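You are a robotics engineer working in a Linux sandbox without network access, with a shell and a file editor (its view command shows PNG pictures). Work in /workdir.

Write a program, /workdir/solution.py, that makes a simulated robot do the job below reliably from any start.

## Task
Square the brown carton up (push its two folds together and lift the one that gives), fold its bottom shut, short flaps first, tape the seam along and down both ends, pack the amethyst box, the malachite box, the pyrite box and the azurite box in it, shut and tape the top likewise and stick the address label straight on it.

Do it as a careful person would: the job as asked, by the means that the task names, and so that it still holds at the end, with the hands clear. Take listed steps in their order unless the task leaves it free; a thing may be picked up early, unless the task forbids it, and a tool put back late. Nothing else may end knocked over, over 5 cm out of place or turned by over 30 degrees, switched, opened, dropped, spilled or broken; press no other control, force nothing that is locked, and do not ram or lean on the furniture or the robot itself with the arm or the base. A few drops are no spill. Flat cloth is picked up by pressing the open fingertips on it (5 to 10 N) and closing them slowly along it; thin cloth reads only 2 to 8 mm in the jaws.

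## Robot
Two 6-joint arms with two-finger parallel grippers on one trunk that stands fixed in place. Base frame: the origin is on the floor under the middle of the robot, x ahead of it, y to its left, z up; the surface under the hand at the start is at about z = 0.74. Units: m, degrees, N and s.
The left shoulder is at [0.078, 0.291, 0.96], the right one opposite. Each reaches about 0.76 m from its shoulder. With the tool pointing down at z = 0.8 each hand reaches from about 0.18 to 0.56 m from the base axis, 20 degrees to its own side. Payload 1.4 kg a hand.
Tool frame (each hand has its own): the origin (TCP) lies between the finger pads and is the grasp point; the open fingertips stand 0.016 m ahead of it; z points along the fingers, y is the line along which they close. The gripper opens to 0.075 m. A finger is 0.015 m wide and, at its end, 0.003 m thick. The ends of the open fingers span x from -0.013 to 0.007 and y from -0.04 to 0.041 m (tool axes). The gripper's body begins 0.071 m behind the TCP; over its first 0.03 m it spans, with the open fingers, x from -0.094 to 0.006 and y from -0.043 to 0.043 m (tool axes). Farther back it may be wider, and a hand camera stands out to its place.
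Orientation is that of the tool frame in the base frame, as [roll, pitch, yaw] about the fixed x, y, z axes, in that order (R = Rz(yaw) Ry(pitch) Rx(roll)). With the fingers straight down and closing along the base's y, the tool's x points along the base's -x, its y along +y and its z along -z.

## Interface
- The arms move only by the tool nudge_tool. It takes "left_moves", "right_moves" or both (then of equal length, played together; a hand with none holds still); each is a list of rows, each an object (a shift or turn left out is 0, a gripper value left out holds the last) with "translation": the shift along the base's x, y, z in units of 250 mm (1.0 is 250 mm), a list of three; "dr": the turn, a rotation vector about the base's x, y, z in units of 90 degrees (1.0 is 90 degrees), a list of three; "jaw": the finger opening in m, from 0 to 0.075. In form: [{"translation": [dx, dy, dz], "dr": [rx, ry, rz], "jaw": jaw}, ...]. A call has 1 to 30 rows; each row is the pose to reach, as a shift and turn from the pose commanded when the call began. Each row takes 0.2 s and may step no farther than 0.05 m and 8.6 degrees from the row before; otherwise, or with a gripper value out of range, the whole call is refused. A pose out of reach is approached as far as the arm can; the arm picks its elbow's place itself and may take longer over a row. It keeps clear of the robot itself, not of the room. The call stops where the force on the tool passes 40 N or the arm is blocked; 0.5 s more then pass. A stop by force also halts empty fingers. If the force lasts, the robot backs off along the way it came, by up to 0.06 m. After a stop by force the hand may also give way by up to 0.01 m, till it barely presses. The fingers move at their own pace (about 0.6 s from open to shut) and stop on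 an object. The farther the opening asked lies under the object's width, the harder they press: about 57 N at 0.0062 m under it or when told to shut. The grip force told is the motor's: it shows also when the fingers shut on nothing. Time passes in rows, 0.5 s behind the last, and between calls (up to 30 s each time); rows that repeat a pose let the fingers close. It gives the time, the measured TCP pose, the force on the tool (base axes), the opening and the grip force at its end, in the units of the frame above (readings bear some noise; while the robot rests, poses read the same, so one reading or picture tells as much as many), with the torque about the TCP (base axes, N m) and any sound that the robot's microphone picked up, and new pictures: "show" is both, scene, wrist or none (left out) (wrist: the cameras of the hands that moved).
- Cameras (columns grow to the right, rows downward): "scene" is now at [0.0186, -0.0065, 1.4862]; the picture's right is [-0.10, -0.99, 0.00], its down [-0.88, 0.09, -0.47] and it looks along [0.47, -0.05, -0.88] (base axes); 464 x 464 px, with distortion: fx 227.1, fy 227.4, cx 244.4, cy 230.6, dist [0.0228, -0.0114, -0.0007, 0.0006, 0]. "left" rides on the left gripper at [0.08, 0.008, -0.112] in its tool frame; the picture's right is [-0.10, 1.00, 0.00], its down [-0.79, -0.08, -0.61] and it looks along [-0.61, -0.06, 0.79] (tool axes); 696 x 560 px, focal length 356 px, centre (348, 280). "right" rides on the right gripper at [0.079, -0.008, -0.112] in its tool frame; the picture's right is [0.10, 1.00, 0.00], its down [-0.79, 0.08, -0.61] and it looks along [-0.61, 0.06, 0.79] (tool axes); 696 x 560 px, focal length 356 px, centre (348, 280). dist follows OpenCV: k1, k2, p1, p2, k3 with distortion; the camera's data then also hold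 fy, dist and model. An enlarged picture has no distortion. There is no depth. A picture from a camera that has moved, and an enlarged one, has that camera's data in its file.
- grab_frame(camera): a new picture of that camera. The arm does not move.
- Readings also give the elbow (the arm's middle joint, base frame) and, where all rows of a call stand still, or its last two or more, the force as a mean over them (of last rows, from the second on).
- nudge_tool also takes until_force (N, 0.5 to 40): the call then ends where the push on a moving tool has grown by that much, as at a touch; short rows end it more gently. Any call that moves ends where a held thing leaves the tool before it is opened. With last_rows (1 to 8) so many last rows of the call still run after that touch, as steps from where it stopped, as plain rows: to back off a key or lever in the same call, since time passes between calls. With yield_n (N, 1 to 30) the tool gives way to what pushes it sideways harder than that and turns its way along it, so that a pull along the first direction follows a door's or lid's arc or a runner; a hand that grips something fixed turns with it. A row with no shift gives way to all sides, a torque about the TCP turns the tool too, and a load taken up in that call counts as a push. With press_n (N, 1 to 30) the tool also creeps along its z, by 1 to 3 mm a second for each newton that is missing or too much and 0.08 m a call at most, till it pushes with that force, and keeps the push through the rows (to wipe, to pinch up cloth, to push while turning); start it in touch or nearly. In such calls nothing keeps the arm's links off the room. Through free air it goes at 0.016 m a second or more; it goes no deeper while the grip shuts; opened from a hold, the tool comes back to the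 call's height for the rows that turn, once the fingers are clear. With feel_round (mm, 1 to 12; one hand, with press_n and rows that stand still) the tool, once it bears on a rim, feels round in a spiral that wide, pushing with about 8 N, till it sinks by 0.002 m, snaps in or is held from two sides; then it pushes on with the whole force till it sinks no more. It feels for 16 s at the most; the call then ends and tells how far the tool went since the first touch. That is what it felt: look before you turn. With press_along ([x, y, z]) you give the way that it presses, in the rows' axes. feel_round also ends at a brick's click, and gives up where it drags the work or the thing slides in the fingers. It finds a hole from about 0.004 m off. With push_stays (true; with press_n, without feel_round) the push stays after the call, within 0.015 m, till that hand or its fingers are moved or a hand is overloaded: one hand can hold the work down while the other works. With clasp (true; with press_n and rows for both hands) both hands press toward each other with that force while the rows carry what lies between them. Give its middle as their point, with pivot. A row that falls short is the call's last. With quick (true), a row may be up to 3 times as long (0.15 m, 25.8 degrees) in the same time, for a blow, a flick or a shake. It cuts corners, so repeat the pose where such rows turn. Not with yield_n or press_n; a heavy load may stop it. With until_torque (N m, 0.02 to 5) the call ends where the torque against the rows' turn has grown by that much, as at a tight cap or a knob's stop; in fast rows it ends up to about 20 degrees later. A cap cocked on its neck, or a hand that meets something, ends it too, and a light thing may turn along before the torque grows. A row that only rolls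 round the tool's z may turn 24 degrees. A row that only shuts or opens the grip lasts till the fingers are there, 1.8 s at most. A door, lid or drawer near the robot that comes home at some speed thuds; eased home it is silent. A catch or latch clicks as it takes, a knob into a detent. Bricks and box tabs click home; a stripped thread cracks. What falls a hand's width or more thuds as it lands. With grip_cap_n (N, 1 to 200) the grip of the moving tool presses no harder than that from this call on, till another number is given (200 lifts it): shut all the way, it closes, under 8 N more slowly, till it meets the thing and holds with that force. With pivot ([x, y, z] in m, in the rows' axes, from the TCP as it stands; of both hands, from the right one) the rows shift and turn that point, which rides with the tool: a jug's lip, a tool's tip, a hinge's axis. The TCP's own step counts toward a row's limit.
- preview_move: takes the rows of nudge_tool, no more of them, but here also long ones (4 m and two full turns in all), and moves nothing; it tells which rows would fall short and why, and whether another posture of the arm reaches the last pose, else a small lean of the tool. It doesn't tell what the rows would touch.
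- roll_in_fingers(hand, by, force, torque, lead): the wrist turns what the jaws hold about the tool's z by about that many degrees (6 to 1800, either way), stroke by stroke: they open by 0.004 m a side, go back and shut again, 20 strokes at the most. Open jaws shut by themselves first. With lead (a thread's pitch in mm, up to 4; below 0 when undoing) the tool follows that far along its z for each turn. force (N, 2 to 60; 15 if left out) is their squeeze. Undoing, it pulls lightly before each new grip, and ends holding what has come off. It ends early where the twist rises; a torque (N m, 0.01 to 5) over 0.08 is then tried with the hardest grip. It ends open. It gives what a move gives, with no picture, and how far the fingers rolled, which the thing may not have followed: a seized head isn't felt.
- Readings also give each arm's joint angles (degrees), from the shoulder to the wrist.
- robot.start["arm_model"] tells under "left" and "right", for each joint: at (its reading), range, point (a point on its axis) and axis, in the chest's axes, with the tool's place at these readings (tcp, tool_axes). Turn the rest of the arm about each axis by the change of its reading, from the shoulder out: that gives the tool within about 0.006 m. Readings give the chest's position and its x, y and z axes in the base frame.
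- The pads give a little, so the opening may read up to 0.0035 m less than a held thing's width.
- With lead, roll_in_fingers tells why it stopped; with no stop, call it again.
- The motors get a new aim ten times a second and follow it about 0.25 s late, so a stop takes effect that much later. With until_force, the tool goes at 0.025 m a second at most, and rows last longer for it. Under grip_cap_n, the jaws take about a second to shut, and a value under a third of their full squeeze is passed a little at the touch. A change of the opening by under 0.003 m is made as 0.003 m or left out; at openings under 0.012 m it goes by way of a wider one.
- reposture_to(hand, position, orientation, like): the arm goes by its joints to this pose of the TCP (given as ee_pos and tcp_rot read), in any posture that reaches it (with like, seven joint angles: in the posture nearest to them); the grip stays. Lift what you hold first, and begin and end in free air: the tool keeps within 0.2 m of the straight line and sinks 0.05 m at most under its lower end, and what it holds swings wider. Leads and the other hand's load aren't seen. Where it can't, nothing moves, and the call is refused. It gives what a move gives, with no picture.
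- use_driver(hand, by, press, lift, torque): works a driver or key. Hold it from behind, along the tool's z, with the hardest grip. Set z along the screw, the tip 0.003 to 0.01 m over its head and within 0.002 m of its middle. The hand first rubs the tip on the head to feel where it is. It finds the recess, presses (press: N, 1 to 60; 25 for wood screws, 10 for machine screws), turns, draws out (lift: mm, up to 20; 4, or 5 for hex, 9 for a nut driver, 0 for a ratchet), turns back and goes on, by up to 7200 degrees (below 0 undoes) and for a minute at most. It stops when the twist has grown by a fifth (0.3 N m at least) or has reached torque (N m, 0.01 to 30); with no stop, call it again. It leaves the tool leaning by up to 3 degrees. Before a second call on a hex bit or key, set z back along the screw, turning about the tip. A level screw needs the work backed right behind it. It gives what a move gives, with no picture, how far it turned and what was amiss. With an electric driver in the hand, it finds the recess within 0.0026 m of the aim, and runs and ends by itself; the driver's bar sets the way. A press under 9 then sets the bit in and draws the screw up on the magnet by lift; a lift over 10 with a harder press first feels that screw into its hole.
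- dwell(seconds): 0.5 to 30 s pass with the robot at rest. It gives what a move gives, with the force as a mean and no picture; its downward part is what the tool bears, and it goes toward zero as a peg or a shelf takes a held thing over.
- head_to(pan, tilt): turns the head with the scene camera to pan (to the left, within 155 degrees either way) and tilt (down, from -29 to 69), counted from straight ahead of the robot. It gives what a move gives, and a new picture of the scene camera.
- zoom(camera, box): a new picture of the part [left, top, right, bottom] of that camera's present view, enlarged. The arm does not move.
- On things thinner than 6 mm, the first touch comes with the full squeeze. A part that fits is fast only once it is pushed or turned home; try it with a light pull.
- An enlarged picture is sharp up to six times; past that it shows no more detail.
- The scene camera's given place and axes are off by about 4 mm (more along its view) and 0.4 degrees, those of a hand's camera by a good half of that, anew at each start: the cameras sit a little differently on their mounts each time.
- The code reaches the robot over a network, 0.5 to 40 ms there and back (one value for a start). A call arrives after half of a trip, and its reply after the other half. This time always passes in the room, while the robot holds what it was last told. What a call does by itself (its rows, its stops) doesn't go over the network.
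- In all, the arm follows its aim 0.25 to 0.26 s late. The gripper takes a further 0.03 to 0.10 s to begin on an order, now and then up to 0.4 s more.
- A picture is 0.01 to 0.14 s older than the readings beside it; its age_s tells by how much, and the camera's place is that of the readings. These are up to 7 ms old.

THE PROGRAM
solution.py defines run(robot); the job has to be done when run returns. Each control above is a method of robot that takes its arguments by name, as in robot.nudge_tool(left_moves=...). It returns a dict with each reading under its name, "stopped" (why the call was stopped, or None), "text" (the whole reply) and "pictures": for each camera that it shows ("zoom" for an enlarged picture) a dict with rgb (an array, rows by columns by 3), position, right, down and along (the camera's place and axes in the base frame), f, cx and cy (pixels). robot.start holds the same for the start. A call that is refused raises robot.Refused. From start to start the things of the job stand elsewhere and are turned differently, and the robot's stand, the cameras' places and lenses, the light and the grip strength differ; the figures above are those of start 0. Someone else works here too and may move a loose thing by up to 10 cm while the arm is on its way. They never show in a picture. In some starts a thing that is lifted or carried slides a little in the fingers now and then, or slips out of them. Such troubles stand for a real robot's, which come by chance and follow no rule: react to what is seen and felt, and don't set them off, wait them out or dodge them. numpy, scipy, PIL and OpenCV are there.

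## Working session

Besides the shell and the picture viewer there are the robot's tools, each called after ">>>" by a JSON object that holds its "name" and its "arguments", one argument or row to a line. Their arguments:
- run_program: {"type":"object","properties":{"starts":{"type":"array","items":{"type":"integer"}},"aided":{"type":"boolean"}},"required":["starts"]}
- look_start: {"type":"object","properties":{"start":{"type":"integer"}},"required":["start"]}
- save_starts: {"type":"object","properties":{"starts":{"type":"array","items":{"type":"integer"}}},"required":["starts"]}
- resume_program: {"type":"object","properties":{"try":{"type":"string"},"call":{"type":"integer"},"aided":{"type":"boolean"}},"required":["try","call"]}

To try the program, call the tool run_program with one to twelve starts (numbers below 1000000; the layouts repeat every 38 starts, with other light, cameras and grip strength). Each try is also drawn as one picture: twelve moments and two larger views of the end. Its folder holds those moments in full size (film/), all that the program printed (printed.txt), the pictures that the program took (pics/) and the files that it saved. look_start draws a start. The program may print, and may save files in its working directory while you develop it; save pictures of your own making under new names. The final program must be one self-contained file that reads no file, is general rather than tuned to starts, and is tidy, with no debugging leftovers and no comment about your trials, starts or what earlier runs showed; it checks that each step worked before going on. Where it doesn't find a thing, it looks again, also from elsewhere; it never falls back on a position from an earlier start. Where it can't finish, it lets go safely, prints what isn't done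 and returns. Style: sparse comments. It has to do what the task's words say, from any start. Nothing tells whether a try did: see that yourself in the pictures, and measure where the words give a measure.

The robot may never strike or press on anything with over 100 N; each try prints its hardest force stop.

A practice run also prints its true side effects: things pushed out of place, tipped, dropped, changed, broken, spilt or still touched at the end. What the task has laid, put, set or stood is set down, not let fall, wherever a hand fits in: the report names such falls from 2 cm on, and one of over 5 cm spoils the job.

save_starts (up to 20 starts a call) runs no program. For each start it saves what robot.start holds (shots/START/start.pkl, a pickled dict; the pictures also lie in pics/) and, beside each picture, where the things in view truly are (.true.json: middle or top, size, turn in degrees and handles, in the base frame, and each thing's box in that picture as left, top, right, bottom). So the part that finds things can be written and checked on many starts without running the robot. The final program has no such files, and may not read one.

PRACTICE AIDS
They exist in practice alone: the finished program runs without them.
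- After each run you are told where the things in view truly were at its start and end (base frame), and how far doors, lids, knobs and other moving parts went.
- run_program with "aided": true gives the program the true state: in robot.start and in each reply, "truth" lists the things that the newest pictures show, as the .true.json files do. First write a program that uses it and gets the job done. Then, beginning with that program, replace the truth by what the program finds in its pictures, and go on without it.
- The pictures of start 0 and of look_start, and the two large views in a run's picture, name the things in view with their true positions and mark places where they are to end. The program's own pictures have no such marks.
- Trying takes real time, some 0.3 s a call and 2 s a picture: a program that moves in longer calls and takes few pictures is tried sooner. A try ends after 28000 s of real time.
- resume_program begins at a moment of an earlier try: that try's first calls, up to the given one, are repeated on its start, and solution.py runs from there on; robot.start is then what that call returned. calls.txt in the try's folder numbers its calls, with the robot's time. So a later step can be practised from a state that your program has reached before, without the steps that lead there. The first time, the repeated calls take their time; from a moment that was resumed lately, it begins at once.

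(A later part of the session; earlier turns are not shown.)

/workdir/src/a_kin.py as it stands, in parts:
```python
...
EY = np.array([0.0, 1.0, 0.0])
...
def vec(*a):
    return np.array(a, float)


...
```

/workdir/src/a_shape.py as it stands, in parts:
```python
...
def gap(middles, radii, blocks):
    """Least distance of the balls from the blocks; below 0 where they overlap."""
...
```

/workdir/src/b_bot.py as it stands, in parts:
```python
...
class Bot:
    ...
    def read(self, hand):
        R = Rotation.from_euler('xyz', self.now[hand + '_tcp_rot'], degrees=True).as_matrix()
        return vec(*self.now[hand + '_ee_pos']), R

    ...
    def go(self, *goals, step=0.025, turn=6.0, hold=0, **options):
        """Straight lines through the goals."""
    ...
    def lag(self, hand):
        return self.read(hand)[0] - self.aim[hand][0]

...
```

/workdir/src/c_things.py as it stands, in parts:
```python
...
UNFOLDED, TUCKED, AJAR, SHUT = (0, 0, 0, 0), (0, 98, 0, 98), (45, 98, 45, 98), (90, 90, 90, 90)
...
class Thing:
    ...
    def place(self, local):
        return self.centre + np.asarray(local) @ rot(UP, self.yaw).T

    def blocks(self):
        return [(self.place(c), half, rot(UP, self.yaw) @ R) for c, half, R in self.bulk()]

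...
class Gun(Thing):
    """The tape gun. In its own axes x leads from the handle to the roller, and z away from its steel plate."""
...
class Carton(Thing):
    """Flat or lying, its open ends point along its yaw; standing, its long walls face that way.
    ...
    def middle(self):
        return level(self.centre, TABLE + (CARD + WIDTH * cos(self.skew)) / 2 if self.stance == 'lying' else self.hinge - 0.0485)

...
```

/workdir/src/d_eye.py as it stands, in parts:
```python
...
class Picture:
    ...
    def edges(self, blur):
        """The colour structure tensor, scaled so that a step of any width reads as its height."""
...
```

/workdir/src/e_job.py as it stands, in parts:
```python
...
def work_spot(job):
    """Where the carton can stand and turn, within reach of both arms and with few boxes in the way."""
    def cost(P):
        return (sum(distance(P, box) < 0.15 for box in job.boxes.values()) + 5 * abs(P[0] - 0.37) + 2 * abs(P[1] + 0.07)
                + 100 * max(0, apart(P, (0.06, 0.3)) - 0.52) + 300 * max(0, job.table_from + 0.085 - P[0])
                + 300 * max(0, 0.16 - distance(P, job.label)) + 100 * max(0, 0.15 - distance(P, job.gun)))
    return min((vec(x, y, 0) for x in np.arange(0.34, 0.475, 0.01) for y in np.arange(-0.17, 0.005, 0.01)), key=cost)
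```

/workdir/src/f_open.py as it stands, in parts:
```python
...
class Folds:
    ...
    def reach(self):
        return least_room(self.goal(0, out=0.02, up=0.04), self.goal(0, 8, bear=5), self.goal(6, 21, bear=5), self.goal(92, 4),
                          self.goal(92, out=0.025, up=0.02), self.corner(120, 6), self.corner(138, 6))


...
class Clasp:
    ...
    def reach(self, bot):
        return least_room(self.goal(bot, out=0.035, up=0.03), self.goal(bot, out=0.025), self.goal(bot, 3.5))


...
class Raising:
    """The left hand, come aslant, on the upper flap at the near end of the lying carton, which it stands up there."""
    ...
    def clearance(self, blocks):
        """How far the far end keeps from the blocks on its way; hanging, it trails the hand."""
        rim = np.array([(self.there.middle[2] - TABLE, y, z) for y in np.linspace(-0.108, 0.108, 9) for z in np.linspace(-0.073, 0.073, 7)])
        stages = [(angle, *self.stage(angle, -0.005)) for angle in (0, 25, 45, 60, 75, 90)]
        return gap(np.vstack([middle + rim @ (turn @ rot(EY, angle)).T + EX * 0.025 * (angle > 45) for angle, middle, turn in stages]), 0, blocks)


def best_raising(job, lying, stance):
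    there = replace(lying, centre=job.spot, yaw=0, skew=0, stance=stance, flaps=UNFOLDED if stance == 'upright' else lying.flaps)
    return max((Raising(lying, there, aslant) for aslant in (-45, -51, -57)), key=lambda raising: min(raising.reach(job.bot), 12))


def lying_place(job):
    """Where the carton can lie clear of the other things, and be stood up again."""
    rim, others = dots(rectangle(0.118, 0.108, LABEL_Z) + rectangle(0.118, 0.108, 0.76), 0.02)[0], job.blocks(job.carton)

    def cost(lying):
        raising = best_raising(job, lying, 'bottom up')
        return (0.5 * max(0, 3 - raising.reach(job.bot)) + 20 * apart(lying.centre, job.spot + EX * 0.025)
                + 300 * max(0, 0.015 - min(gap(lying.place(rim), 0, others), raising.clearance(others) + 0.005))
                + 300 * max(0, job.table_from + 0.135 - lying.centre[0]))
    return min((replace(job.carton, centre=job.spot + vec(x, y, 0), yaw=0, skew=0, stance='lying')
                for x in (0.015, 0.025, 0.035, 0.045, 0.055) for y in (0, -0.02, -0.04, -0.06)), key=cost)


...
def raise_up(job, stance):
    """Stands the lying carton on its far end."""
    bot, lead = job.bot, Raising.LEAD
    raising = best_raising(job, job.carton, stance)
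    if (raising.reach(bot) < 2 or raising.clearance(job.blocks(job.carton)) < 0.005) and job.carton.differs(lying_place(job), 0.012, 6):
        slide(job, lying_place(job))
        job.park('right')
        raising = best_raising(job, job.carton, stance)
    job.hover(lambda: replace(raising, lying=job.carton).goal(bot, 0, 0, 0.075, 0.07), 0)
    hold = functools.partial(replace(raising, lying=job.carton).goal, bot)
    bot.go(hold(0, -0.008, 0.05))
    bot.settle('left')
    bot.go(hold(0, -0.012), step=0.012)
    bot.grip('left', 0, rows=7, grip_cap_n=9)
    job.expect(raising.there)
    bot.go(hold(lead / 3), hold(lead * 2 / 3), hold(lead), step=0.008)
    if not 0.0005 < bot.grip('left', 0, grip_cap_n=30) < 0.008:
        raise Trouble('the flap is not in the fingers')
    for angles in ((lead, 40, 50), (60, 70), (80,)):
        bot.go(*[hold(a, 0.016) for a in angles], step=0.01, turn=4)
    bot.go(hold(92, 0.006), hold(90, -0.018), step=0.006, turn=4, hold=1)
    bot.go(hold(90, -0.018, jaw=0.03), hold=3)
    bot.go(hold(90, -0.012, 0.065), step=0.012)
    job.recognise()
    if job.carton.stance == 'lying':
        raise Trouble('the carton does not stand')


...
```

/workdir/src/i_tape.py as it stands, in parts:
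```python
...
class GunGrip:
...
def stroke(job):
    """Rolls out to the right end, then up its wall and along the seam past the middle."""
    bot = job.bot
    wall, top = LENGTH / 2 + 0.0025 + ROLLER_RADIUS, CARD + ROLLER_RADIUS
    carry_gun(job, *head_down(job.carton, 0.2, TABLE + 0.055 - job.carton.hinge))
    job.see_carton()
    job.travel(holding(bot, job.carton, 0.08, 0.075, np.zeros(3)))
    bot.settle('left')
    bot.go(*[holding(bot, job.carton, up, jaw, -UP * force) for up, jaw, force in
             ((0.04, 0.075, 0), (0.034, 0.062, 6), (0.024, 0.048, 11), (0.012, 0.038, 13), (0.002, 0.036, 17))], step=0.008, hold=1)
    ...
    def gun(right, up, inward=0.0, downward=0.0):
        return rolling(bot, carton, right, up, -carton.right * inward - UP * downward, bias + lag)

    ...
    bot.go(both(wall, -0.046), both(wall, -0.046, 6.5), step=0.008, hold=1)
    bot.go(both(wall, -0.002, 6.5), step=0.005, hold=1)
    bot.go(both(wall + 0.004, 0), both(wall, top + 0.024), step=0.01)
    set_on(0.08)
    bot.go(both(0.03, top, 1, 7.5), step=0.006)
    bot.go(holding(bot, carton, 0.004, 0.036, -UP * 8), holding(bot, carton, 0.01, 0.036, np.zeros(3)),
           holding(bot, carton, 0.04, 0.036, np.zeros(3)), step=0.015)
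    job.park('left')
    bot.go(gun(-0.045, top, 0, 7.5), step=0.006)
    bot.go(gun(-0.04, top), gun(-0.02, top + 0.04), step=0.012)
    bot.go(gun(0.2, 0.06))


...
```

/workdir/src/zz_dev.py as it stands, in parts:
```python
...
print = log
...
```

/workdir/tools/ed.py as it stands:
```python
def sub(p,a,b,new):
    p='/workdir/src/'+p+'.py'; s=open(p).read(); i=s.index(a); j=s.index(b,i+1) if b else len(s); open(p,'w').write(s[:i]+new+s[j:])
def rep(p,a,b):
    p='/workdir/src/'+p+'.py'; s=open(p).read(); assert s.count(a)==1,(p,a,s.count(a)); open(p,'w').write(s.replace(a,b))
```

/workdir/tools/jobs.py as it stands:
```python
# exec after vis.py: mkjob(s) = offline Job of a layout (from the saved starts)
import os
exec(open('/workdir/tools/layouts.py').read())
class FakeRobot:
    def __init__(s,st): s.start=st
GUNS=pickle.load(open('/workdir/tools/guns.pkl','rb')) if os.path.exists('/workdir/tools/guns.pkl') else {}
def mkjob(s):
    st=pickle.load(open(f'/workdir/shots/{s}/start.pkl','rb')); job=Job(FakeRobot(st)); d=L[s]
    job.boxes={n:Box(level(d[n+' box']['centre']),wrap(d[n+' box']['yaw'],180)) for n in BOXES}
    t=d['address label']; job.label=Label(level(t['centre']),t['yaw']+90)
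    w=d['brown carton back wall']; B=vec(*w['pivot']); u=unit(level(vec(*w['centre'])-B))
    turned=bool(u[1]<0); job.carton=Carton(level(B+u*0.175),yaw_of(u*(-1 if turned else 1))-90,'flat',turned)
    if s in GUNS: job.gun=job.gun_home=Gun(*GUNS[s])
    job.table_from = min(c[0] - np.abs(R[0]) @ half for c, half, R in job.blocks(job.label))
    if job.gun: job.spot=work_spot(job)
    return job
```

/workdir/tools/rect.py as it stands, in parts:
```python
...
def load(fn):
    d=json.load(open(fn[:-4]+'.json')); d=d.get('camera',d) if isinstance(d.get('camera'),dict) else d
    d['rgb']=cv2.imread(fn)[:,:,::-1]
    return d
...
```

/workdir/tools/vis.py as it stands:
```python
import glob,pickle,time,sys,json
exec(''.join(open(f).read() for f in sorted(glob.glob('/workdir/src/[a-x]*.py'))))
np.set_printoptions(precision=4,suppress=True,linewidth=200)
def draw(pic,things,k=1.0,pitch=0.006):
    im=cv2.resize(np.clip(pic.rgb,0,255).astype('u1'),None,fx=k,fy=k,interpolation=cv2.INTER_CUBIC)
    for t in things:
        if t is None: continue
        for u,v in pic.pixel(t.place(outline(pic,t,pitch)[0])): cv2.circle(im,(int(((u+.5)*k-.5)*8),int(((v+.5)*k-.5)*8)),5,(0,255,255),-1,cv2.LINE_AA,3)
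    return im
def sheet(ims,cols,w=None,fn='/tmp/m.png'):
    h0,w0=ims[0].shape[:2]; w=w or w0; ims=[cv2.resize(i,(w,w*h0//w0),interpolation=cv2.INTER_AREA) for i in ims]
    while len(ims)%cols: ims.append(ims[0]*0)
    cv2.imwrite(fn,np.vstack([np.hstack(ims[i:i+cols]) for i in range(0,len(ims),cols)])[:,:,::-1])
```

```bash
cd /workdir && grep -n -B12 -A3 "left the tool" runs/108_start27/log.txt | cut -c1-230 | tail -22; grep " cam " runs/108_start27/log.txt; awk '$1>=428 && $1<=475' runs/108_start27/moves.txt | cut -c1-190; grep -B3 -A1 "force on the tool" runs/108_start27/log.txt | cut -c1-250; awk '$1>=14 && $1<=60' runs/108_start27/moves.txt | cut -c1-100 | head -20
```

```text
43-  427 see recognise<turn_round bo[368 -82] y-1 s-3 sc0.47 err[2 1] C[364 -85 859] y87 t90 W89 B104/?/?/90 T-0/?/?/?
44-  427 see recognise<turn_round bo[285 26] y-88 s-3 sc0.27 err[-80 108] C[364 -85 859] y87 t90 W89 B104/?/?/90 T-0/?/?/?
45-  427 see recognise<turn_round bo[367 -83] y-1 s-3 sc0.38 err[2 -1] C[364 -85 859] y87 t90 W89 B104/?/?/90 T-0/?/?/?
46-  427 see taped_yaw<turn_round bo[366 -80] y-2 s-3 sc0.45 err[1 2] C[364 -85 859] y87 t90 W89 B104/?/?/90 T-0/?/?/?
47-   seam -0.01 -0.03
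48-== 8 tape_end t=427.3
49-   gun 0.78 [-6 4 -5] 1
50-   carry 0
51-  454 see stroke<tape_end bo[366 -81] y-2 s-3 sc0.45 err[0 1] C[364 -85 859] y87 t90 W89 B104/100/91/90 T-0/?/?/0
52-  465 see stroke<tape_end bo[374 -81] y-2 s-3 sc0.46 err[0 1] C[372 -85 859] y87 t90 W89 B103/100/91/90 T?/?/?/-3
53-   touch [47 44 37 30 23 15 9 6 6]
54-   roller [-2 -3 0] [4 -7 -10]
55:  TROUBLE: a move ended early: stopped in row 9 (right hand): the held thing left the tool; the commanded pose is now the measured one
56-  522 see recognise<recover bo[368 -74] y-7 s-3 sc0.21 err  y83 t90 W? B?/?/?/? T?/?/?/?
57-  522 see recognise<recover bo[353 15] y-6 s-3 sc0.35 err  y83 t90 W? B?/?/?/? T?/?/?/?
58-  522 see recognise<recover bo[392 11] y-6 s-3 sc0.35 err  y83 t90 W? B?/?/?/? T?/?/?/?
  cam [-2 -3] flat [433 -148] 1 False spot [370 -70] edge 0.25 gun [470 -449] 11
435 travel<travel<park<tape_end l[147 491 930] e[2 1 -1] w0   C[364 -85 859] y87 t90 W89 B104/?/?/90 T-0/?/?/? 
438 travel<travel<take_gun<tape_en r[437 -490 812] e[-4 -1 -3] w60  G[459 -447 769]y40t0 C[364 -85 859] y87 t90 W89 B104/?/91/90 T-0/?/0/0 
439 settle<take_gun<tape_end r[442 -489 815] e[2 0 0] w60  G[459 -447 769]y40t0 C[364 -85 859] y87 t90 W89 B104/?/91/90 T-0/?/0/0 
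440 take_gun<tape_end r[439 -486 777] e[3 -0 2] w60  G[459 -447 769]y40t0 C[364 -85 859] y87 t90 W89 B104/?/91/90 T-0/?/0/0 
441 settle<take_gun<tape_end r[435 -485 774] e[-0 1 -1] w60  G[459 -447 769]y40t0 C[364 -85 859] y87 t90 W89 B104/?/91/90 T-0/?/0/0 
442 take_gun<tape_end r[435 -485 748] e[-1 0 -1] w60  G[459 -447 769]y40t0 C[364 -85 859] y87 t90 W89 B104/?/91/90 T-0/?/0/0 
444 grip<take_gun<tape_end r[437 -487 749] e[1 -1 -1] w22  G[457 -445 769]y41t1 C[364 -85 859] y87 t90 W89 B104/?/91/90 T-0/?/0/0 
446 take_gun<tape_end r[435 -485 775] e[-14 -1 -22] w22 R[288 247 -117] G[455 -443 795]y41t0 C[364 -85 859] y87 t90 W89 B104/?/91/90 T-0/?/0/0 
454 carry_gun<stroke<tape_end r[373 -332 990] e[-9 2 -39] w22 R[201 3 -111] G[346 -344 941]y55t94 C[364 -85 859] y87 t90 W89 B104/100/91/90 T-0/?/?/0 
454 carry_gun<stroke<tape_end r[373 -332 990] e[-9 2 -39] w22 R[201 3 -111] G[346 -344 941]y55t94 C[364 -85 859] y87 t90 W89 B104/100/91/90 T-0/?/?/0 
459 travel<travel<stroke<tape_end l[366 -67 987] e[-0 3 -1] w75 R[200 4 -111]  C[364 -85 859] y87 t90 W89 B104/100/91/90 T?/?/?/0 
460 settle<stroke<tape_end l[368 -72 988] e[1 -1 1] w75 R[200 4 -111]  C[364 -85 859] y87 t90 W89 B104/100/91/90 T?/?/0/? 
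465 stroke<tape_end l[353 -56 912] e[24 -41 75] w36 R[200 4 -111]  C[372 -85 859] y87 t90 W89 B104/100/91/90 T?/?/?/-3 
466 stroke<tape_end r[379 -301 1071] e[-7 1 -41] w22 R[171 3 -30]  C[372 -85 859] y87 t90 W89 B103/100/91/90 T?/?/?/-3 
468 stroke<tape_end r[379 -292 1155] e[-4 1 -41] w22 R[161 2 54]  C[372 -85 859] y87 t90 W89 B103/?/91/90 T-0/?/4/-3 
469 find_bias<stroke<tape_end r[381 -187 1148] e[-4 -2 -35] w22 R[55 -2 47]  C[372 -85 859] y87 t90 W89 B103/?/91/90 T-0/?/4/-3 
470 find_bias<stroke<tape_end r[382 -186 1144] e[-4 -1 -32] w22 R[53 0 44]  C[372 -85 859] y87 t90 W89 B103/?/91/90 T-0/?/4/-3 
471 find_bias<stroke<tape_end r[382 -186 1137] e[-4 -1 -32] w22 R[53 -0 37]  C[372 -85 859] y87 t90 W89 B103/?/91/90 T-0/?/4/-3 
472 find_bias<stroke<tape_end r[383 -185 1130] e[-4 -1 -32] w22 R[53 0 30]  C[372 -85 859] y87 t90 W89 B103/?/91/90 T-0/?/4/-3 
472 find_bias<stroke<tape_end r[382 -185 1123] e[-4 -0 -32] w22 R[53 -1 23]  C[372 -85 859] y87 t90 W89 B103/?/91/90 T-0/?/4/-3 
473 find_bias<stroke<tape_end r[382 -185 1116] e[-5 -0 -33] w22 R[53 -1 15]  C[372 -85 859] y87 t90 W89 B103/?/91/90 T-0/?/4/-3 
474 find_bias<stroke<tape_end r[382 -185 1109] e[-5 -1 -32] w22 R[53 -0 9]  C[372 -85 859] y87 t90 W89 B103/?/91/90 T-0/?/4/-3 
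474 find_bias<stroke<tape_end r[383 -184 1106] e[-4 0 -29] w22 R[50 2 6]  C[372 -85 859] y87 t90 W89 B103/?/91/90 T-0/?/4/-3 
475 find_bias<stroke<tape_end r[384 -183 1105] e[-3 1 -23] w22 R[46 7 6]  C[372 -85 859] y87 t90 W89 B103/?/91/90 T-0/?/4/-3 
== 2 square_up t=13.0
   take azurite Grip(hand='left', turn=0, lean=30, side=0, depth=0.014) [-1 -1 -9] 0.79 [1 1 1]
   take malachite Grip(hand='left', turn=180, lean=15, side=20, depth=0.01) [-4 0 -5] 0.61 [1 2 1]
  TROUBLE: a move ended early: stopped in row 1 (left hand): the force on the tool passed its limit at 40 N (the readings are from after the stop); the commanded pose is now the measured one
   folds [370 -170] 0 28 found [368 -170] -1 29
29 travel<travel<park<clear_boxes l[146 491 931] e[2 1 -0] w0 r[156 -484 931] e[5 1 0] w0   C[430 -1
31 travel<travel<park<come_over_b r[156 -484 931] e[5 1 -0] w0   C[430 -155 746] y-90 t0 W? B?/-0/?/
35 travel<travel<come_over_box<ta l[455 219 814] e[-1 2 -0] w70   C[385 -155 746] y-90 t0 W2 B0/-0/0
37 take_box<clear_boxes<come_to_f l[463 214 781] e[1 1 2] w70   C[385 -155 746] y-90 t0 W2 B0/-0/0/0
39 take_box<clear_boxes<come_to_f l[470 213 746] e[-2 2 0] w70   C[385 -155 746] y-90 t0 W2 B0/-0/0/
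40 settle<take_box<clear_boxes<co l[474 211 747] e[2 -1 1] w70   C[385 -155 746] y-90 t0 W2 B0/-0/0/
44 grip<take_box<clear_boxes<come l[474 210 747] e[2 -1 1] w46   C[385 -155 746] y-90 t0 W2 B0/-0/0/
45 take_box<clear_boxes<come_to_f l[459 215 794] e[0 -1 -5] w46   C[385 -155 746] y-90 t0 W2 B0/-0/0
47 travel<travel<put_box<clear_bo l[382 199 803] e[1 -1 -3] w46   C[385 -155 746] y-90 t0 W2 B0/-0/0
49 put_box<clear_boxes<come_to_fo l[385 201 746] e[2 -3 1] w46   C[385 -155 746] y-90 t0 W2 B0/-0/0/
50 grip<put_box<clear_boxes<come_ l[385 200 746] e[2 -3 1] w70   C[385 -155 746] y-90 t0 W2 B0/-0/0/
52 put_box<clear_boxes<come_to_fo l[382 199 809] e[2 -1 -3] w70   C[385 -155 746] y-90 t0 W2 B0/-0/0
55 travel<travel<park<clear_boxes l[147 487 928] e[3 -3 -3] w70 r[155 -483 930] e[4 2 -0] w0   C[430
57 travel<travel<park<come_over_b r[155 -483 930] e[4 2 -0] w0   C[430 -155 746] y-90 t0 W? B?/-0/?/
```

```bash
cd /workdir && awk '$1>=476 && $1<=522' runs/108_start27/moves.txt | cut -c1-200; echo; awk '$1>=58 && $1<=85' runs/108_start27/moves.txt | cut -c1-100 | head -14; ls runs/108_start27/film; cat runs/108_start27/printed.txt | tail -5
```

```text
476 find_bias<stroke<tape_end r[382 -189 1135] e[-4 1 -33] w22 R[54 1 35]  C[372 -85 859] y87 t90 W89 B103/?/91/90 T-0/?/4/-3 
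477 bring<set_on<stroke<tape_end r[386 -207 1121] e[-5 1 -35] w22 l[354 -56 912] e[17 -40 76] w36 R[74 5 21]  C[372 -85 859] y87 t90 W89 B103/?/91/90 T-0/?/4/-3 
480 set_on<stroke<tape_end r[386 -209 1104] e[5 7 23] w22 l[354 -56 912] e[17 -40 76] w36 R[77 3 3]  C[372 -85 859] y87 t90 W89 B103/?/91/90 T-0/?/4/-3 
483 stroke<tape_end r[380 -271 1075] e[-8 2 -36] w22 l[354 -56 912] e[17 -40 76] w36 R[143 -10 -25]  C[372 -85 859] y87 t90 W89 B103/?/91/90 T-0/?/4/-3 
484 bring<stroke<tape_end r[384 -273 1045] e[-8 2 -41] w22 l[354 -56 912] e[17 -40 76] w36 R[142 4 -56]  C[372 -85 859] y87 t90 W89 B103/?/91/90 T-0/?/4/-3 
486 stroke<tape_end r[385 -257 1047] e[-6 -35 -56] w22 l[353 -59 913] e[12 -7 66] w36 R[122 6 -53]  C[372 -85 859] y87 t90 W89 B102/?/91/90 T-0/?/4/-3 
489 stroke<tape_end r[383 -256 1084] e[-6 -34 -61] w22 l[353 -59 913] e[12 -7 66] w36 R[122 2 -16]  C[372 -85 859] y87 t90 W89 B102/?/91/90 T-0/?/4/-3 
491 stroke<tape_end r[385 -258 1131] e[-4 1 -39] w22 l[354 -57 912] e[17 -40 76] w36 R[126 7 30]  C[372 -85 859] y87 t90 W89 B102/?/91/90 T-0/?/4/-3 
492 bring<set_on<stroke<tape_end r[387 -219 1123] e[-4 -0 -34] w22 l[354 -57 912] e[17 -40 76] w36 R[86 7 22]  C[372 -85 859] y87 t90 W89 B102/?/91/90 T-0/?/4/-3 
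495 set_on<stroke<tape_end r[386 -219 1105] e[6 7 24] w22 l[354 -57 912] e[17 -41 76] w36 R[88 4 4]  C[372 -85 859] y87 t90 W89 B102/?/91/90 T-0/?/4/-3 
498 stroke<tape_end r[389 -167 1104] e[6 4 22] w22 l[354 -57 912] e[16 -35 75] w36 R[32 4 4]  C[372 -85 859] y87 t90 W89 B102/?/91/90 T-0/?/5/-3 
500 stroke<tape_end l[374 -73 949] e[0 -2 1] w35 R[30 4 4]  C[370 -85 859] y87 t90 W89 B102/?/91/90 T-0/?/3/-2 
506 travel<travel<park<stroke<tape l[146 487 930] e[2 -2 -1] w35 R[30 4 4]  C[370 -85 859] y87 t90 W89 B102/?/91/90 T-0/?/3/-1 
509 stroke<tape_end r[392 -97 1106] e[7 6 26] w22 R[-34 7 5]  C[369 -85 859] y87 t90 W89 B102/?/91/90 T-0/?/2/-0 
511 stroke<tape_end r[391 -117 1144] e[-3 3 -32] w22 R[-17 6 44]  C[369 -85 859] y87 t90 W89 B102/?/91/90 T-0/?/2/-0 
514 stroke<tape_end r[384 -338 1184] e[0 0 0] w0 R[211 30 82]   y83 t90 W89 B102/?/91/? T?/?/?/? 
514 draw_back<try_to<let_go_safely l[147 486 933] e[0 -1 -2] w35    y83 t90 W89 B102/?/91/? T?/?/?/? 
516 grip<draw_back<try_to<let_go_s l[146 486 934] e[-0 -1 -1] w47    y83 t90 W89 B102/?/91/? T?/?/?/? 
518 draw_back<try_to<let_go_safely l[143 480 982] e[1 -1 -2] w47    y83 t90 W89 B102/?/91/? T?/?/?/? 
519 draw_back<try_to<let_go_safely l[142 480 1024] e[-0 -1 -0] w47    y83 t90 W89 B102/?/91/? T?/?/?/? 
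520 draw_back<try_to<let_go_safely r[385 -337 1189] e[1 0 -1] w0    y83 t90 W89 B102/?/91/? T?/?/?/? 
522 travel<travel<park<try_to<let_ l[143 490 932] e[-1 0 1] w47 r[153 -485 932] e[2 0 2] w0    y83 t90 W? B?/?/?/? T?/?/?/? 

62 travel<travel<come_over_box<ta l[612 66 816] e[-0 -2 1] w70   C[430 -155 746] y-90 t0 W2 B0/?/0/?
65 take_box<clear_boxes<come_to_f l[615 62 790] e[4 -1 6] w70   C[474 -155 746] y-90 t0 W2 B0/?/0/? 
66 settle<take_box<clear_boxes<co l[611 64 782] e[0 0 -2] w70   C[474 -155 746] y-90 t0 W2 B0/?/0/? 
68 take_box<clear_boxes<come_to_f l[616 62 753] e[-0 2 -1] w70   C[474 -155 746] y-90 t0 W2 B0/?/0/?
71 grip<take_box<clear_boxes<come l[618 60 754] e[1 -1 0] w52   C[474 -155 746] y-90 t0 W2 B0/?/0/? 
73 take_box<clear_boxes<come_to_f l[602 70 789] e[-7 0 -18] w47   C[430 -155 746] y-90 t0 W2 B0/?/0/
79 travel<travel<put_box<clear_bo l[408 290 806] e[-3 -2 -6] w47   C[385 -155 746] y-90 t0 W2 B0/-0/
81 put_box<clear_boxes<come_to_fo l[415 298 765] e[3 -2 13] w47   C[385 -155 746] y-90 t0 W2 B0/-0/0
82 grip<put_box<clear_boxes<come_ l[414 298 753] e[0 0 0] w70   C[385 -155 746] y-90 t0 W2 B0/-0/0/0
82 draw_back<try_to<let_go_safely l[412 298 755] e[-2 1 -3] w70   C[385 -155 746] y-90 t0 W2 B0/-0/0
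84 draw_back<try_to<let_go_safely l[400 282 800] e[-2 0 -4] w70   C[385 -155 746] y-90 t0 W2 B0/-0/0
85 draw_back<try_to<let_go_safely l[401 281 840] e[-1 -1 -4] w70   C[385 -155 746] y-90 t0 W2 B0/-0/
00_0s.png
01_45s.png
02_111s.png
03_167s.png
04_240s.png
05_335s.png
06_518s.png
07_576s.png
08_620s.png
09_663s.png
10_707s.png
11_746s.png
```

```bash
cd /workdir && awk '$1>=93 && $1<=150' runs/108_start9/moves.txt | cut -c1-170; echo; awk '/raise_up/' runs/096_start9/moves.txt | head -18 | tail -13 | cut -c1-170; cat tools/show.py | head -20
```

```text
93 let_go<slide<raise_up<stand_up l[396 -54 838] e[-2 -1 -6] w0 r[397 -344 838] e[-1 4 -5] w0   C[403 -188 814] y-89 t0 W88 B0/-0/?/0 T1/-0/?/0 
96 travel<travel<park<raise_up<st r[140 -500 931] e[2 -1 -0] w0   C[403 -188 814] y-89 t0 W88 B0/?/0/0 T1/?/0/0 
102 travel<travel<hover<raise_up<s l[260 -136 929] e[2 -0 2] w70   C[403 -188 814] y-89 t0 W88 B0/-0/0/0 T1/?/?/0 
102 settle<hover<raise_up<stand_up l[258 -136 927] e[-0 -0 -1] w70   C[403 -188 814] y-89 t0 W88 B0/-0/0/0 T1/?/?/0 
104 raise_up<stand_up l[271 -153 909] e[-3 1 -3] w70   C[403 -188 814] y-89 t0 W88 B0/-0/0/0 T1/?/?/0 
105 settle<raise_up<stand_up l[275 -155 912] e[0 -0 -0] w70   C[403 -188 814] y-89 t0 W88 B0/-0/0/0 T1/?/?/0 
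106 raise_up<stand_up l[306 -191 896] e[-1 -1 3] w70   C[403 -188 814] y-89 t0 W88 B0/-0/0/0 T1/?/?/0 
112 grip<raise_up<stand_up l[308 -194 903] e[2 -5 9] w10   C[406 -190 814] y-89 t1 W87 B0/-0/0/-10 T1/?/?/0 
116 raise_up<stand_up l[387 -190 970] e[-0 -1 -8] w3   C[446 -185 858] y-90 t24 W87 B0/-0/0/-1 T1/?/?/0 
117 grip<raise_up<stand_up l[387 -189 970] e[-0 -1 -9] w3   C[446 -185 858] y-90 t24 W87 B0/-0/0/-1 T1/?/?/0 
119 raise_up<stand_up l[396 -160 1017] e[-2 -0 -10] w3   C[407 -154 894] y-90 t49 W87 B0/-0/0/-1 T1/?/?/0 
122 raise_up<stand_up l[407 -137 1017] e[0 -0 -2] w3   C[380 -133 900] y-90 t69 W87 B0/-0/0/-1 T1/?/?/0 
123 raise_up<stand_up l[415 -130 1020] e[5 -4 15] w3   C[380 -130 905] y-90 t72 W87 B0/-0/0/-4 T1/?/?/0 
126 raise_up<stand_up l[421 -149 1008] e[9 -33 57] w3   C[380 -134 896] y-92 t74 W87 B0/-0/0/-7 T3/?/?/-0 
127 raise_up<stand_up l[417 -146 1005] e[5 -30 55] w30   C[384 -134 899] y-92 t77 W87 B0/-0/0/-2 T2/?/?/-1 
129 raise_up<stand_up l[408 -75 999] e[-3 -6 -1] w30   C[362 -110 900] y-101 t71 W87 B-0/-0/0/-2 T3/?/?/-1 
137 draw_back<try_to<let_go_safely l[408 -76 1007] e[0 -1 2] w30   C[355 -103 896] y-107 t73 W87 B-1/-0/0/-2 T2/?/?/-1 
139 grip<draw_back<try_to<let_go_s l[407 -77 1007] e[-1 -2 3] w42   C[350 -101 890] y-109 t72 W87 B-1/-0/0/-2 T2/?/?/-1 
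140 draw_back<try_to<let_go_safely r[139 -497 932] e[-0 2 -3] w0   C[350 -100 890] y-109 t72 W87 B-1/-0/0/-2 T2/?/?/-1 
142 draw_back<try_to<let_go_safely r[137 -492 981] e[1 1 -4] w0   C[350 -100 890] y-109 t72 W87 B-1/-0/0/-2 T2/?/?/-1 
143 draw_back<try_to<let_go_safely r[136 -491 1023] e[0 2 -2] w0   C[350 -100 890] y-109 t72 W87 B-1/-0/0/-2 T2/?/?/-1 
148 travel<travel<park<try_to<let_ l[140 478 932] e[5 -3 2] w42 r[140 -499 930] e[2 1 -1] w0   C[342 168 866] y-179 t27 W? B-2/0/0/-1 T?/0/1/? 
149 settle<try_to<let_go_safely<re l[134 481 930] e[-1 -1 -1] w42   C[342 168 866] y-179 t27 W? B-2/0/0/-1 T?/0/1/? 

119 travel<travel<park<raise_up<st r[141 -502 930] e[2 -1 -1] w0  C[405 -186 814] y-90 t0 W90 B0/?/0/0 T0/?/0/0 
124 travel<travel<hover<raise_up<s l[258 -119 925] e[-2 -1 -2] w70  C[404 -194 814] y-90 t0 W83 B0/-0/0/0 T0/?/?/0 
125 settle<hover<raise_up<stand_up l[260 -117 922] e[-0 1 -5] w70  C[404 -194 814] y-90 t0 W83 B0/-0/0/0 T0/?/?/0 
127 raise_up<stand_up l[275 -144 911] e[-1 2 -1] w70  C[404 -194 814] y-90 t0 W83 B0/-0/0/0 T0/?/?/0 
128 raise_up<stand_up l[308 -180 894] e[-0 2 1] w70  C[404 -194 814] y-90 t0 W83 B0/-0/0/0 T0/?/?/0 
134 grip<raise_up<stand_up l[309 -182 898] e[1 -1 5] w12  C[406 -196 814] y-90 t1 W82 B0/-0/0/-8 T0/?/?/0 
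138 raise_up<stand_up l[386 -179 968] e[-3 3 -11] w3  C[444 -190 856] y-91 t24 W81 B0/-0/0/-2 T0/?/?/0 
139 grip<raise_up<stand_up l[386 -180 968] e[-2 2 -10] w3  C[444 -190 858] y-91 t24 W81 B0/-0/0/-2 T0/?/?/0 
142 raise_up<stand_up l[397 -154 1019] e[-1 2 -8] w3  C[408 -163 898] y-91 t49 W81 B0/-0/0/-1 T0/?/?/0 
143 raise_up<stand_up l[405 -132 1013] e[-2 4 -7] w3  C[379 -141 899] y-91 t69 W81 B0/-0/0/-1 T0/?/?/0 
144 raise_up<stand_up l[410 -121 999] e[-0 4 -5] w3  C[366 -132 893] y-91 t78 W81 B0/-0/0/-1 T0/?/?/0 
148 raise_up<stand_up l[416 -115 953] e[5 0 4] w3  C[356 -126 860] y-91 t90 W80 B0/-0/0/1 T0/?/?/0 
150 raise_up<stand_up l[416 -115 952] e[4 -0 4] w30  C[356 -126 859] y-91 t90 W80 B-0/0/0/1 T0/?/?/0 
# show.py RUN pattern [indices...] : saved looks with the believed things drawn in
import sys
exec(open('/workdir/tools/vis.py').read())
def thaw(o): return globals()[o[1]](**{k:v for k,v in o[2].items() if k not in('swing','front')}) if o else None
def looks(run,pat=''):
    out=[]
    for f in sorted(glob.glob(f'/workdir/runs/{run}/looks/*.pkl')):
        d=pickle.load(open(f,'rb'))
        if pat in d['kind']+' '+d['who']: d['pic']=Picture(d['data'],d['shade']); d['things']={k:thaw(v) for k,v in d['things'].items()}; d['f']=f[-15:-4]; out.append(d)
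    return out
if __name__=='__main__' and len(sys.argv)>1:
    ls=looks(sys.argv[1],sys.argv[2]); print(len(ls)); ls=[ls[int(i)] for i in sys.argv[3:]] or ls
    print([(d['f'],d['who'][:14]) for d in ls])
    ims=[cv2.resize(draw(d['pic'],[] if os.environ.get('P') else d['things'].values()),(560,500)) for d in ls] if (os:=__import__('os')) else 0
    sheet(ims,min(3,len(ims)),int(os.environ.get('W',460)))
```

```bash
cd /workdir && python3 - <<'E'
exec(open('tools/ed.py').read())
sub('f_open',"def best_raising(","def lying_place(",'''def best_raising(job, lying, stance):
    there = replace(lying, yaw=0, skew=0, stance=stance, flaps=UNFOLDED if stance == 'upright' else lying.flaps)
    others, plans = job.blocks(job.carton), []
    for aside in (0, 0.02, 0.04):
        raising = max((Raising(lying, replace(there, centre=job.spot - EY * aside), aslant) for aslant in (-45, -51, -57)),
                      key=lambda raising: min(raising.reach(job.bot), 12))
        if plans and raising.reach(job.bot) < 2:
            break
        plans.append(raising)
        if raising.clearance(others) > 0.03:
            break
    return plans[-1]


''')
rep('f_open',"+ 300 * max(0, 0.015 - min(gap(lying.place(rim), 0, others), raising.clearance(others) + 0.005))","+ 300 * max(0, 0.015 - gap(lying.place(rim), 0, others)) + 150 * max(0, 0.025 - raising.clearance(others))")
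rep('f_open',"raising.clearance(job.blocks(job.carton)) < 0.005)","raising.clearance(job.blocks(job.carton)) < 0.02)")
rep('f_open','''    bot.go(hold(92, 0.006), hold(90, -0.018), step=0.006, turn=4, hold=1)
''','''    bot.go(hold(92, 0.006), hold(90, -0.018), step=0.006, turn=4, hold=1)
    if bot.lag('left')[2] > 0.025:
        # Its far edge has come to rest on something.
        aside = replace(raising.there, centre=raising.there.centre - vec(0.015, 0.025, 0))
        hold = functools.partial(replace(raising, lying=job.carton, there=aside).goal, bot)
        bot.go(hold(90, 0.075), hold(92, 0.006), hold(90, -0.018), step=0.008, hold=1)
''')
rep('i_tape','''    bot.go(gun(-0.045, top, 0, 7.5), step=0.006)
    bot.go(gun(-0.04, top), gun(-0.02, top + 0.04), step=0.012)
    bot.go(gun(0.2, 0.06))
''','''    bot.go(gun(-0.045, top, 0, 7.5), step=0.006)
    bot.go(gun(0.095, top, 0, 6.5), step=0.008)
    bot.go(gun(0.095, top), gun(0.11, top + 0.025), gun(0.18, 0.02), step=0.014)
''')
rep('i_tape','"""Rolls out to the right end, then up its wall and along the seam past the middle."""','"""Rolls out to the right end, then up its wall, along the seam past the middle and back."""')
E
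sed -n '/^def raise_up/,/^def stand_up/p' src/f_open.py; python3 - <<'E'
import sys,time; sys.argv=sys.argv[:1]
exec(open('/workdir/tools/vis.py').read()); exec(open('/workdir/tools/jobs.py').read())
EDGE=pickle.load(open('/workdir/tools/edges.pkl','rb'))
for s in range(38):
    job=mkjob(s); job.table_from=EDGE[s]; job.gun=Gun(vec(0.5,-0.5,0),20); job.boxes={}; job.spot=work_spot(job); job.carton=Carton(job.spot,0,'lying')
    t=time.time(); l=lying_place(job); r=best_raising(job,l,'bottom up'); c=r.clearance(job.blocks(job.carton))
    if c<0.045 or r.reach(job.bot)<3: print(s,np.round(job.spot[:2],2),np.round(l.centre[:2],3),np.round(r.there.centre[:2],2),round(r.reach(job.bot)),round(c*1000),f'{time.time()-t:.1f}s')
E
```

```text
def raise_up(job, stance):
    """Stands the lying carton on its far end."""
    bot, lead = job.bot, Raising.LEAD
    raising = best_raising(job, job.carton, stance)
    if (raising.reach(bot) < 2 or raising.clearance(job.blocks(job.carton)) < 0.02) and job.carton.differs(lying_place(job), 0.012, 6):
        slide(job, lying_place(job))
        job.park('right')
        raising = best_raising(job, job.carton, stance)
    job.hover(lambda: replace(raising, lying=job.carton).goal(bot, 0, 0, 0.075, 0.07), 0)
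    hold = functools.partial(replace(raising, lying=job.carton).goal, bot)
    bot.go(hold(0, -0.008, 0.05))
    bot.settle('left')
    bot.go(hold(0, -0.012), step=0.012)
    bot.grip('left', 0, rows=7, grip_cap_n=9)
    job.expect(raising.there)
    bot.go(hold(lead / 3), hold(lead * 2 / 3), hold(lead), step=0.008)
    if not 0.0005 < bot.grip('left', 0, grip_cap_n=30) < 0.008:
        raise Trouble('the flap is not in the fingers')
    for angles in ((lead, 40, 50), (60, 70), (80,)):
        bot.go(*[hold(a, 0.016) for a in angles], step=0.01, turn=4)
    bot.go(hold(92, 0.006), hold(90, -0.018), step=0.006, turn=4, hold=1)
    if bot.lag('left')[2] > 0.025:
        # Its far edge has come to rest on something.
        aside = replace(raising.there, centre=raising.there.centre - vec(0.015, 0.025, 0))
        hold = functools.partial(replace(raising, lying=job.carton, there=aside).goal, bot)
        bot.go(hold(90, 0.075), hold(92, 0.006), hold(90, -0.018), step=0.008, hold=1)
    bot.go(hold(90, -0.018, jaw=0.03), hold=3)
    bot.go(hold(90, -0.012, 0.065), step=0.012)
    job.recognise()
    if job.carton.stance == 'lying':
        raise Trouble('the carton does not stand')


def stand_up(job):
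0 [ 0.34 -0.14] [ 0.365 -0.2  ] [ 0.34 -0.18] 13 16 0.2s
3 [ 0.37 -0.07] [ 0.385 -0.07 ] [ 0.37 -0.11] 9 16 0.2s
5 [ 0.37 -0.07] [ 0.385 -0.09 ] [ 0.37 -0.11] 13 27 0.2s
6 [ 0.37 -0.11] [ 0.395 -0.13 ] [ 0.37 -0.11] 15 31 0.1s
7 [ 0.37 -0.07] [ 0.385 -0.11 ] [ 0.37 -0.11] 15 25 0.2s
9 [ 0.34 -0.12] [ 0.355 -0.18 ] [ 0.34 -0.16] 4 17 0.2s
11 [ 0.37 -0.11] [ 0.395 -0.13 ] [ 0.37 -0.13] 15 32 0.2s
12 [ 0.37 -0.07] [ 0.385 -0.09 ] [ 0.37 -0.11] 13 24 0.2s
13 [ 0.37 -0.1 ] [ 0.415 -0.12 ] [ 0.37 -0.14] 17 24 0.2s
14 [ 0.39 -0.07] [ 0.435 -0.07 ] [ 0.39 -0.07] 12 35 0.1s
15 [ 0.37 -0.07] [ 0.385 -0.13 ] [ 0.37 -0.11] 15 22 0.2s
16 [ 0.37 -0.07] [ 0.395 -0.07 ] [ 0.37 -0.07] 9 38 0.1s
18 [ 0.37 -0.07] [ 0.395 -0.09 ] [ 0.37 -0.07] 13 31 0.1s
19 [ 0.37 -0.07] [ 0.395 -0.09 ] [ 0.37 -0.11] 13 25 0.2s
21 [ 0.39 -0.07] [ 0.435 -0.09 ] [ 0.39 -0.07] 16 35 0.1s
24 [ 0.37 -0.11] [ 0.395 -0.13 ] [ 0.37 -0.15] 17 29 0.2s
29 [ 0.35 -0.13] [ 0.375 -0.19 ] [ 0.35 -0.17] 15 29 0.2s
32 [ 0.39 -0.07] [ 0.435 -0.09 ] [ 0.39 -0.07] 16 34 0.1s
34 [0.44 0.  ] [0.485 0.   ] [ 0.44 -0.04] 7 -5 0.2s
```

```bash
cd /workdir && wc -l src/*.py && ls runs | tail -20 && cat tools/build.py
```

```text
   147 src/a_kin.py
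    63 src/a_shape.py
   183 src/b_bot.py
   189 src/c_things.py
   360 src/d_eye.py
   203 src/e_job.py
   415 src/f_open.py
   111 src/g_flaps.py
   236 src/h_boxes.py
   342 src/i_tape.py
   154 src/j_label.py
    85 src/z_run.py
   113 src/zz_dev.py
  2601 total
105_start18
105_start22
105_start23
105_start24
105_start26
105_start30
106_start17
107_start17
108_start13
108_start16
108_start19
108_start23
108_start27
108_start28
108_start31
108_start32
108_start35
108_start36
108_start37
108_start9
#!/usr/bin/env python3
# build.py            final program;   build.py dev [python lines...]   with the dev hooks
import sys,glob
parts=[f for f in sorted(glob.glob('/workdir/src/*.py')) if len(sys.argv)>1 or 'zz_' not in f]
s=''.join(open(f).read() for f in parts)+''.join(a+'\n' for a in sys.argv[2:])
compile(s,'solution.py','exec')
open('/workdir/solution.py','w').write(s)
print('built',len(s.splitlines()),'lines')
```

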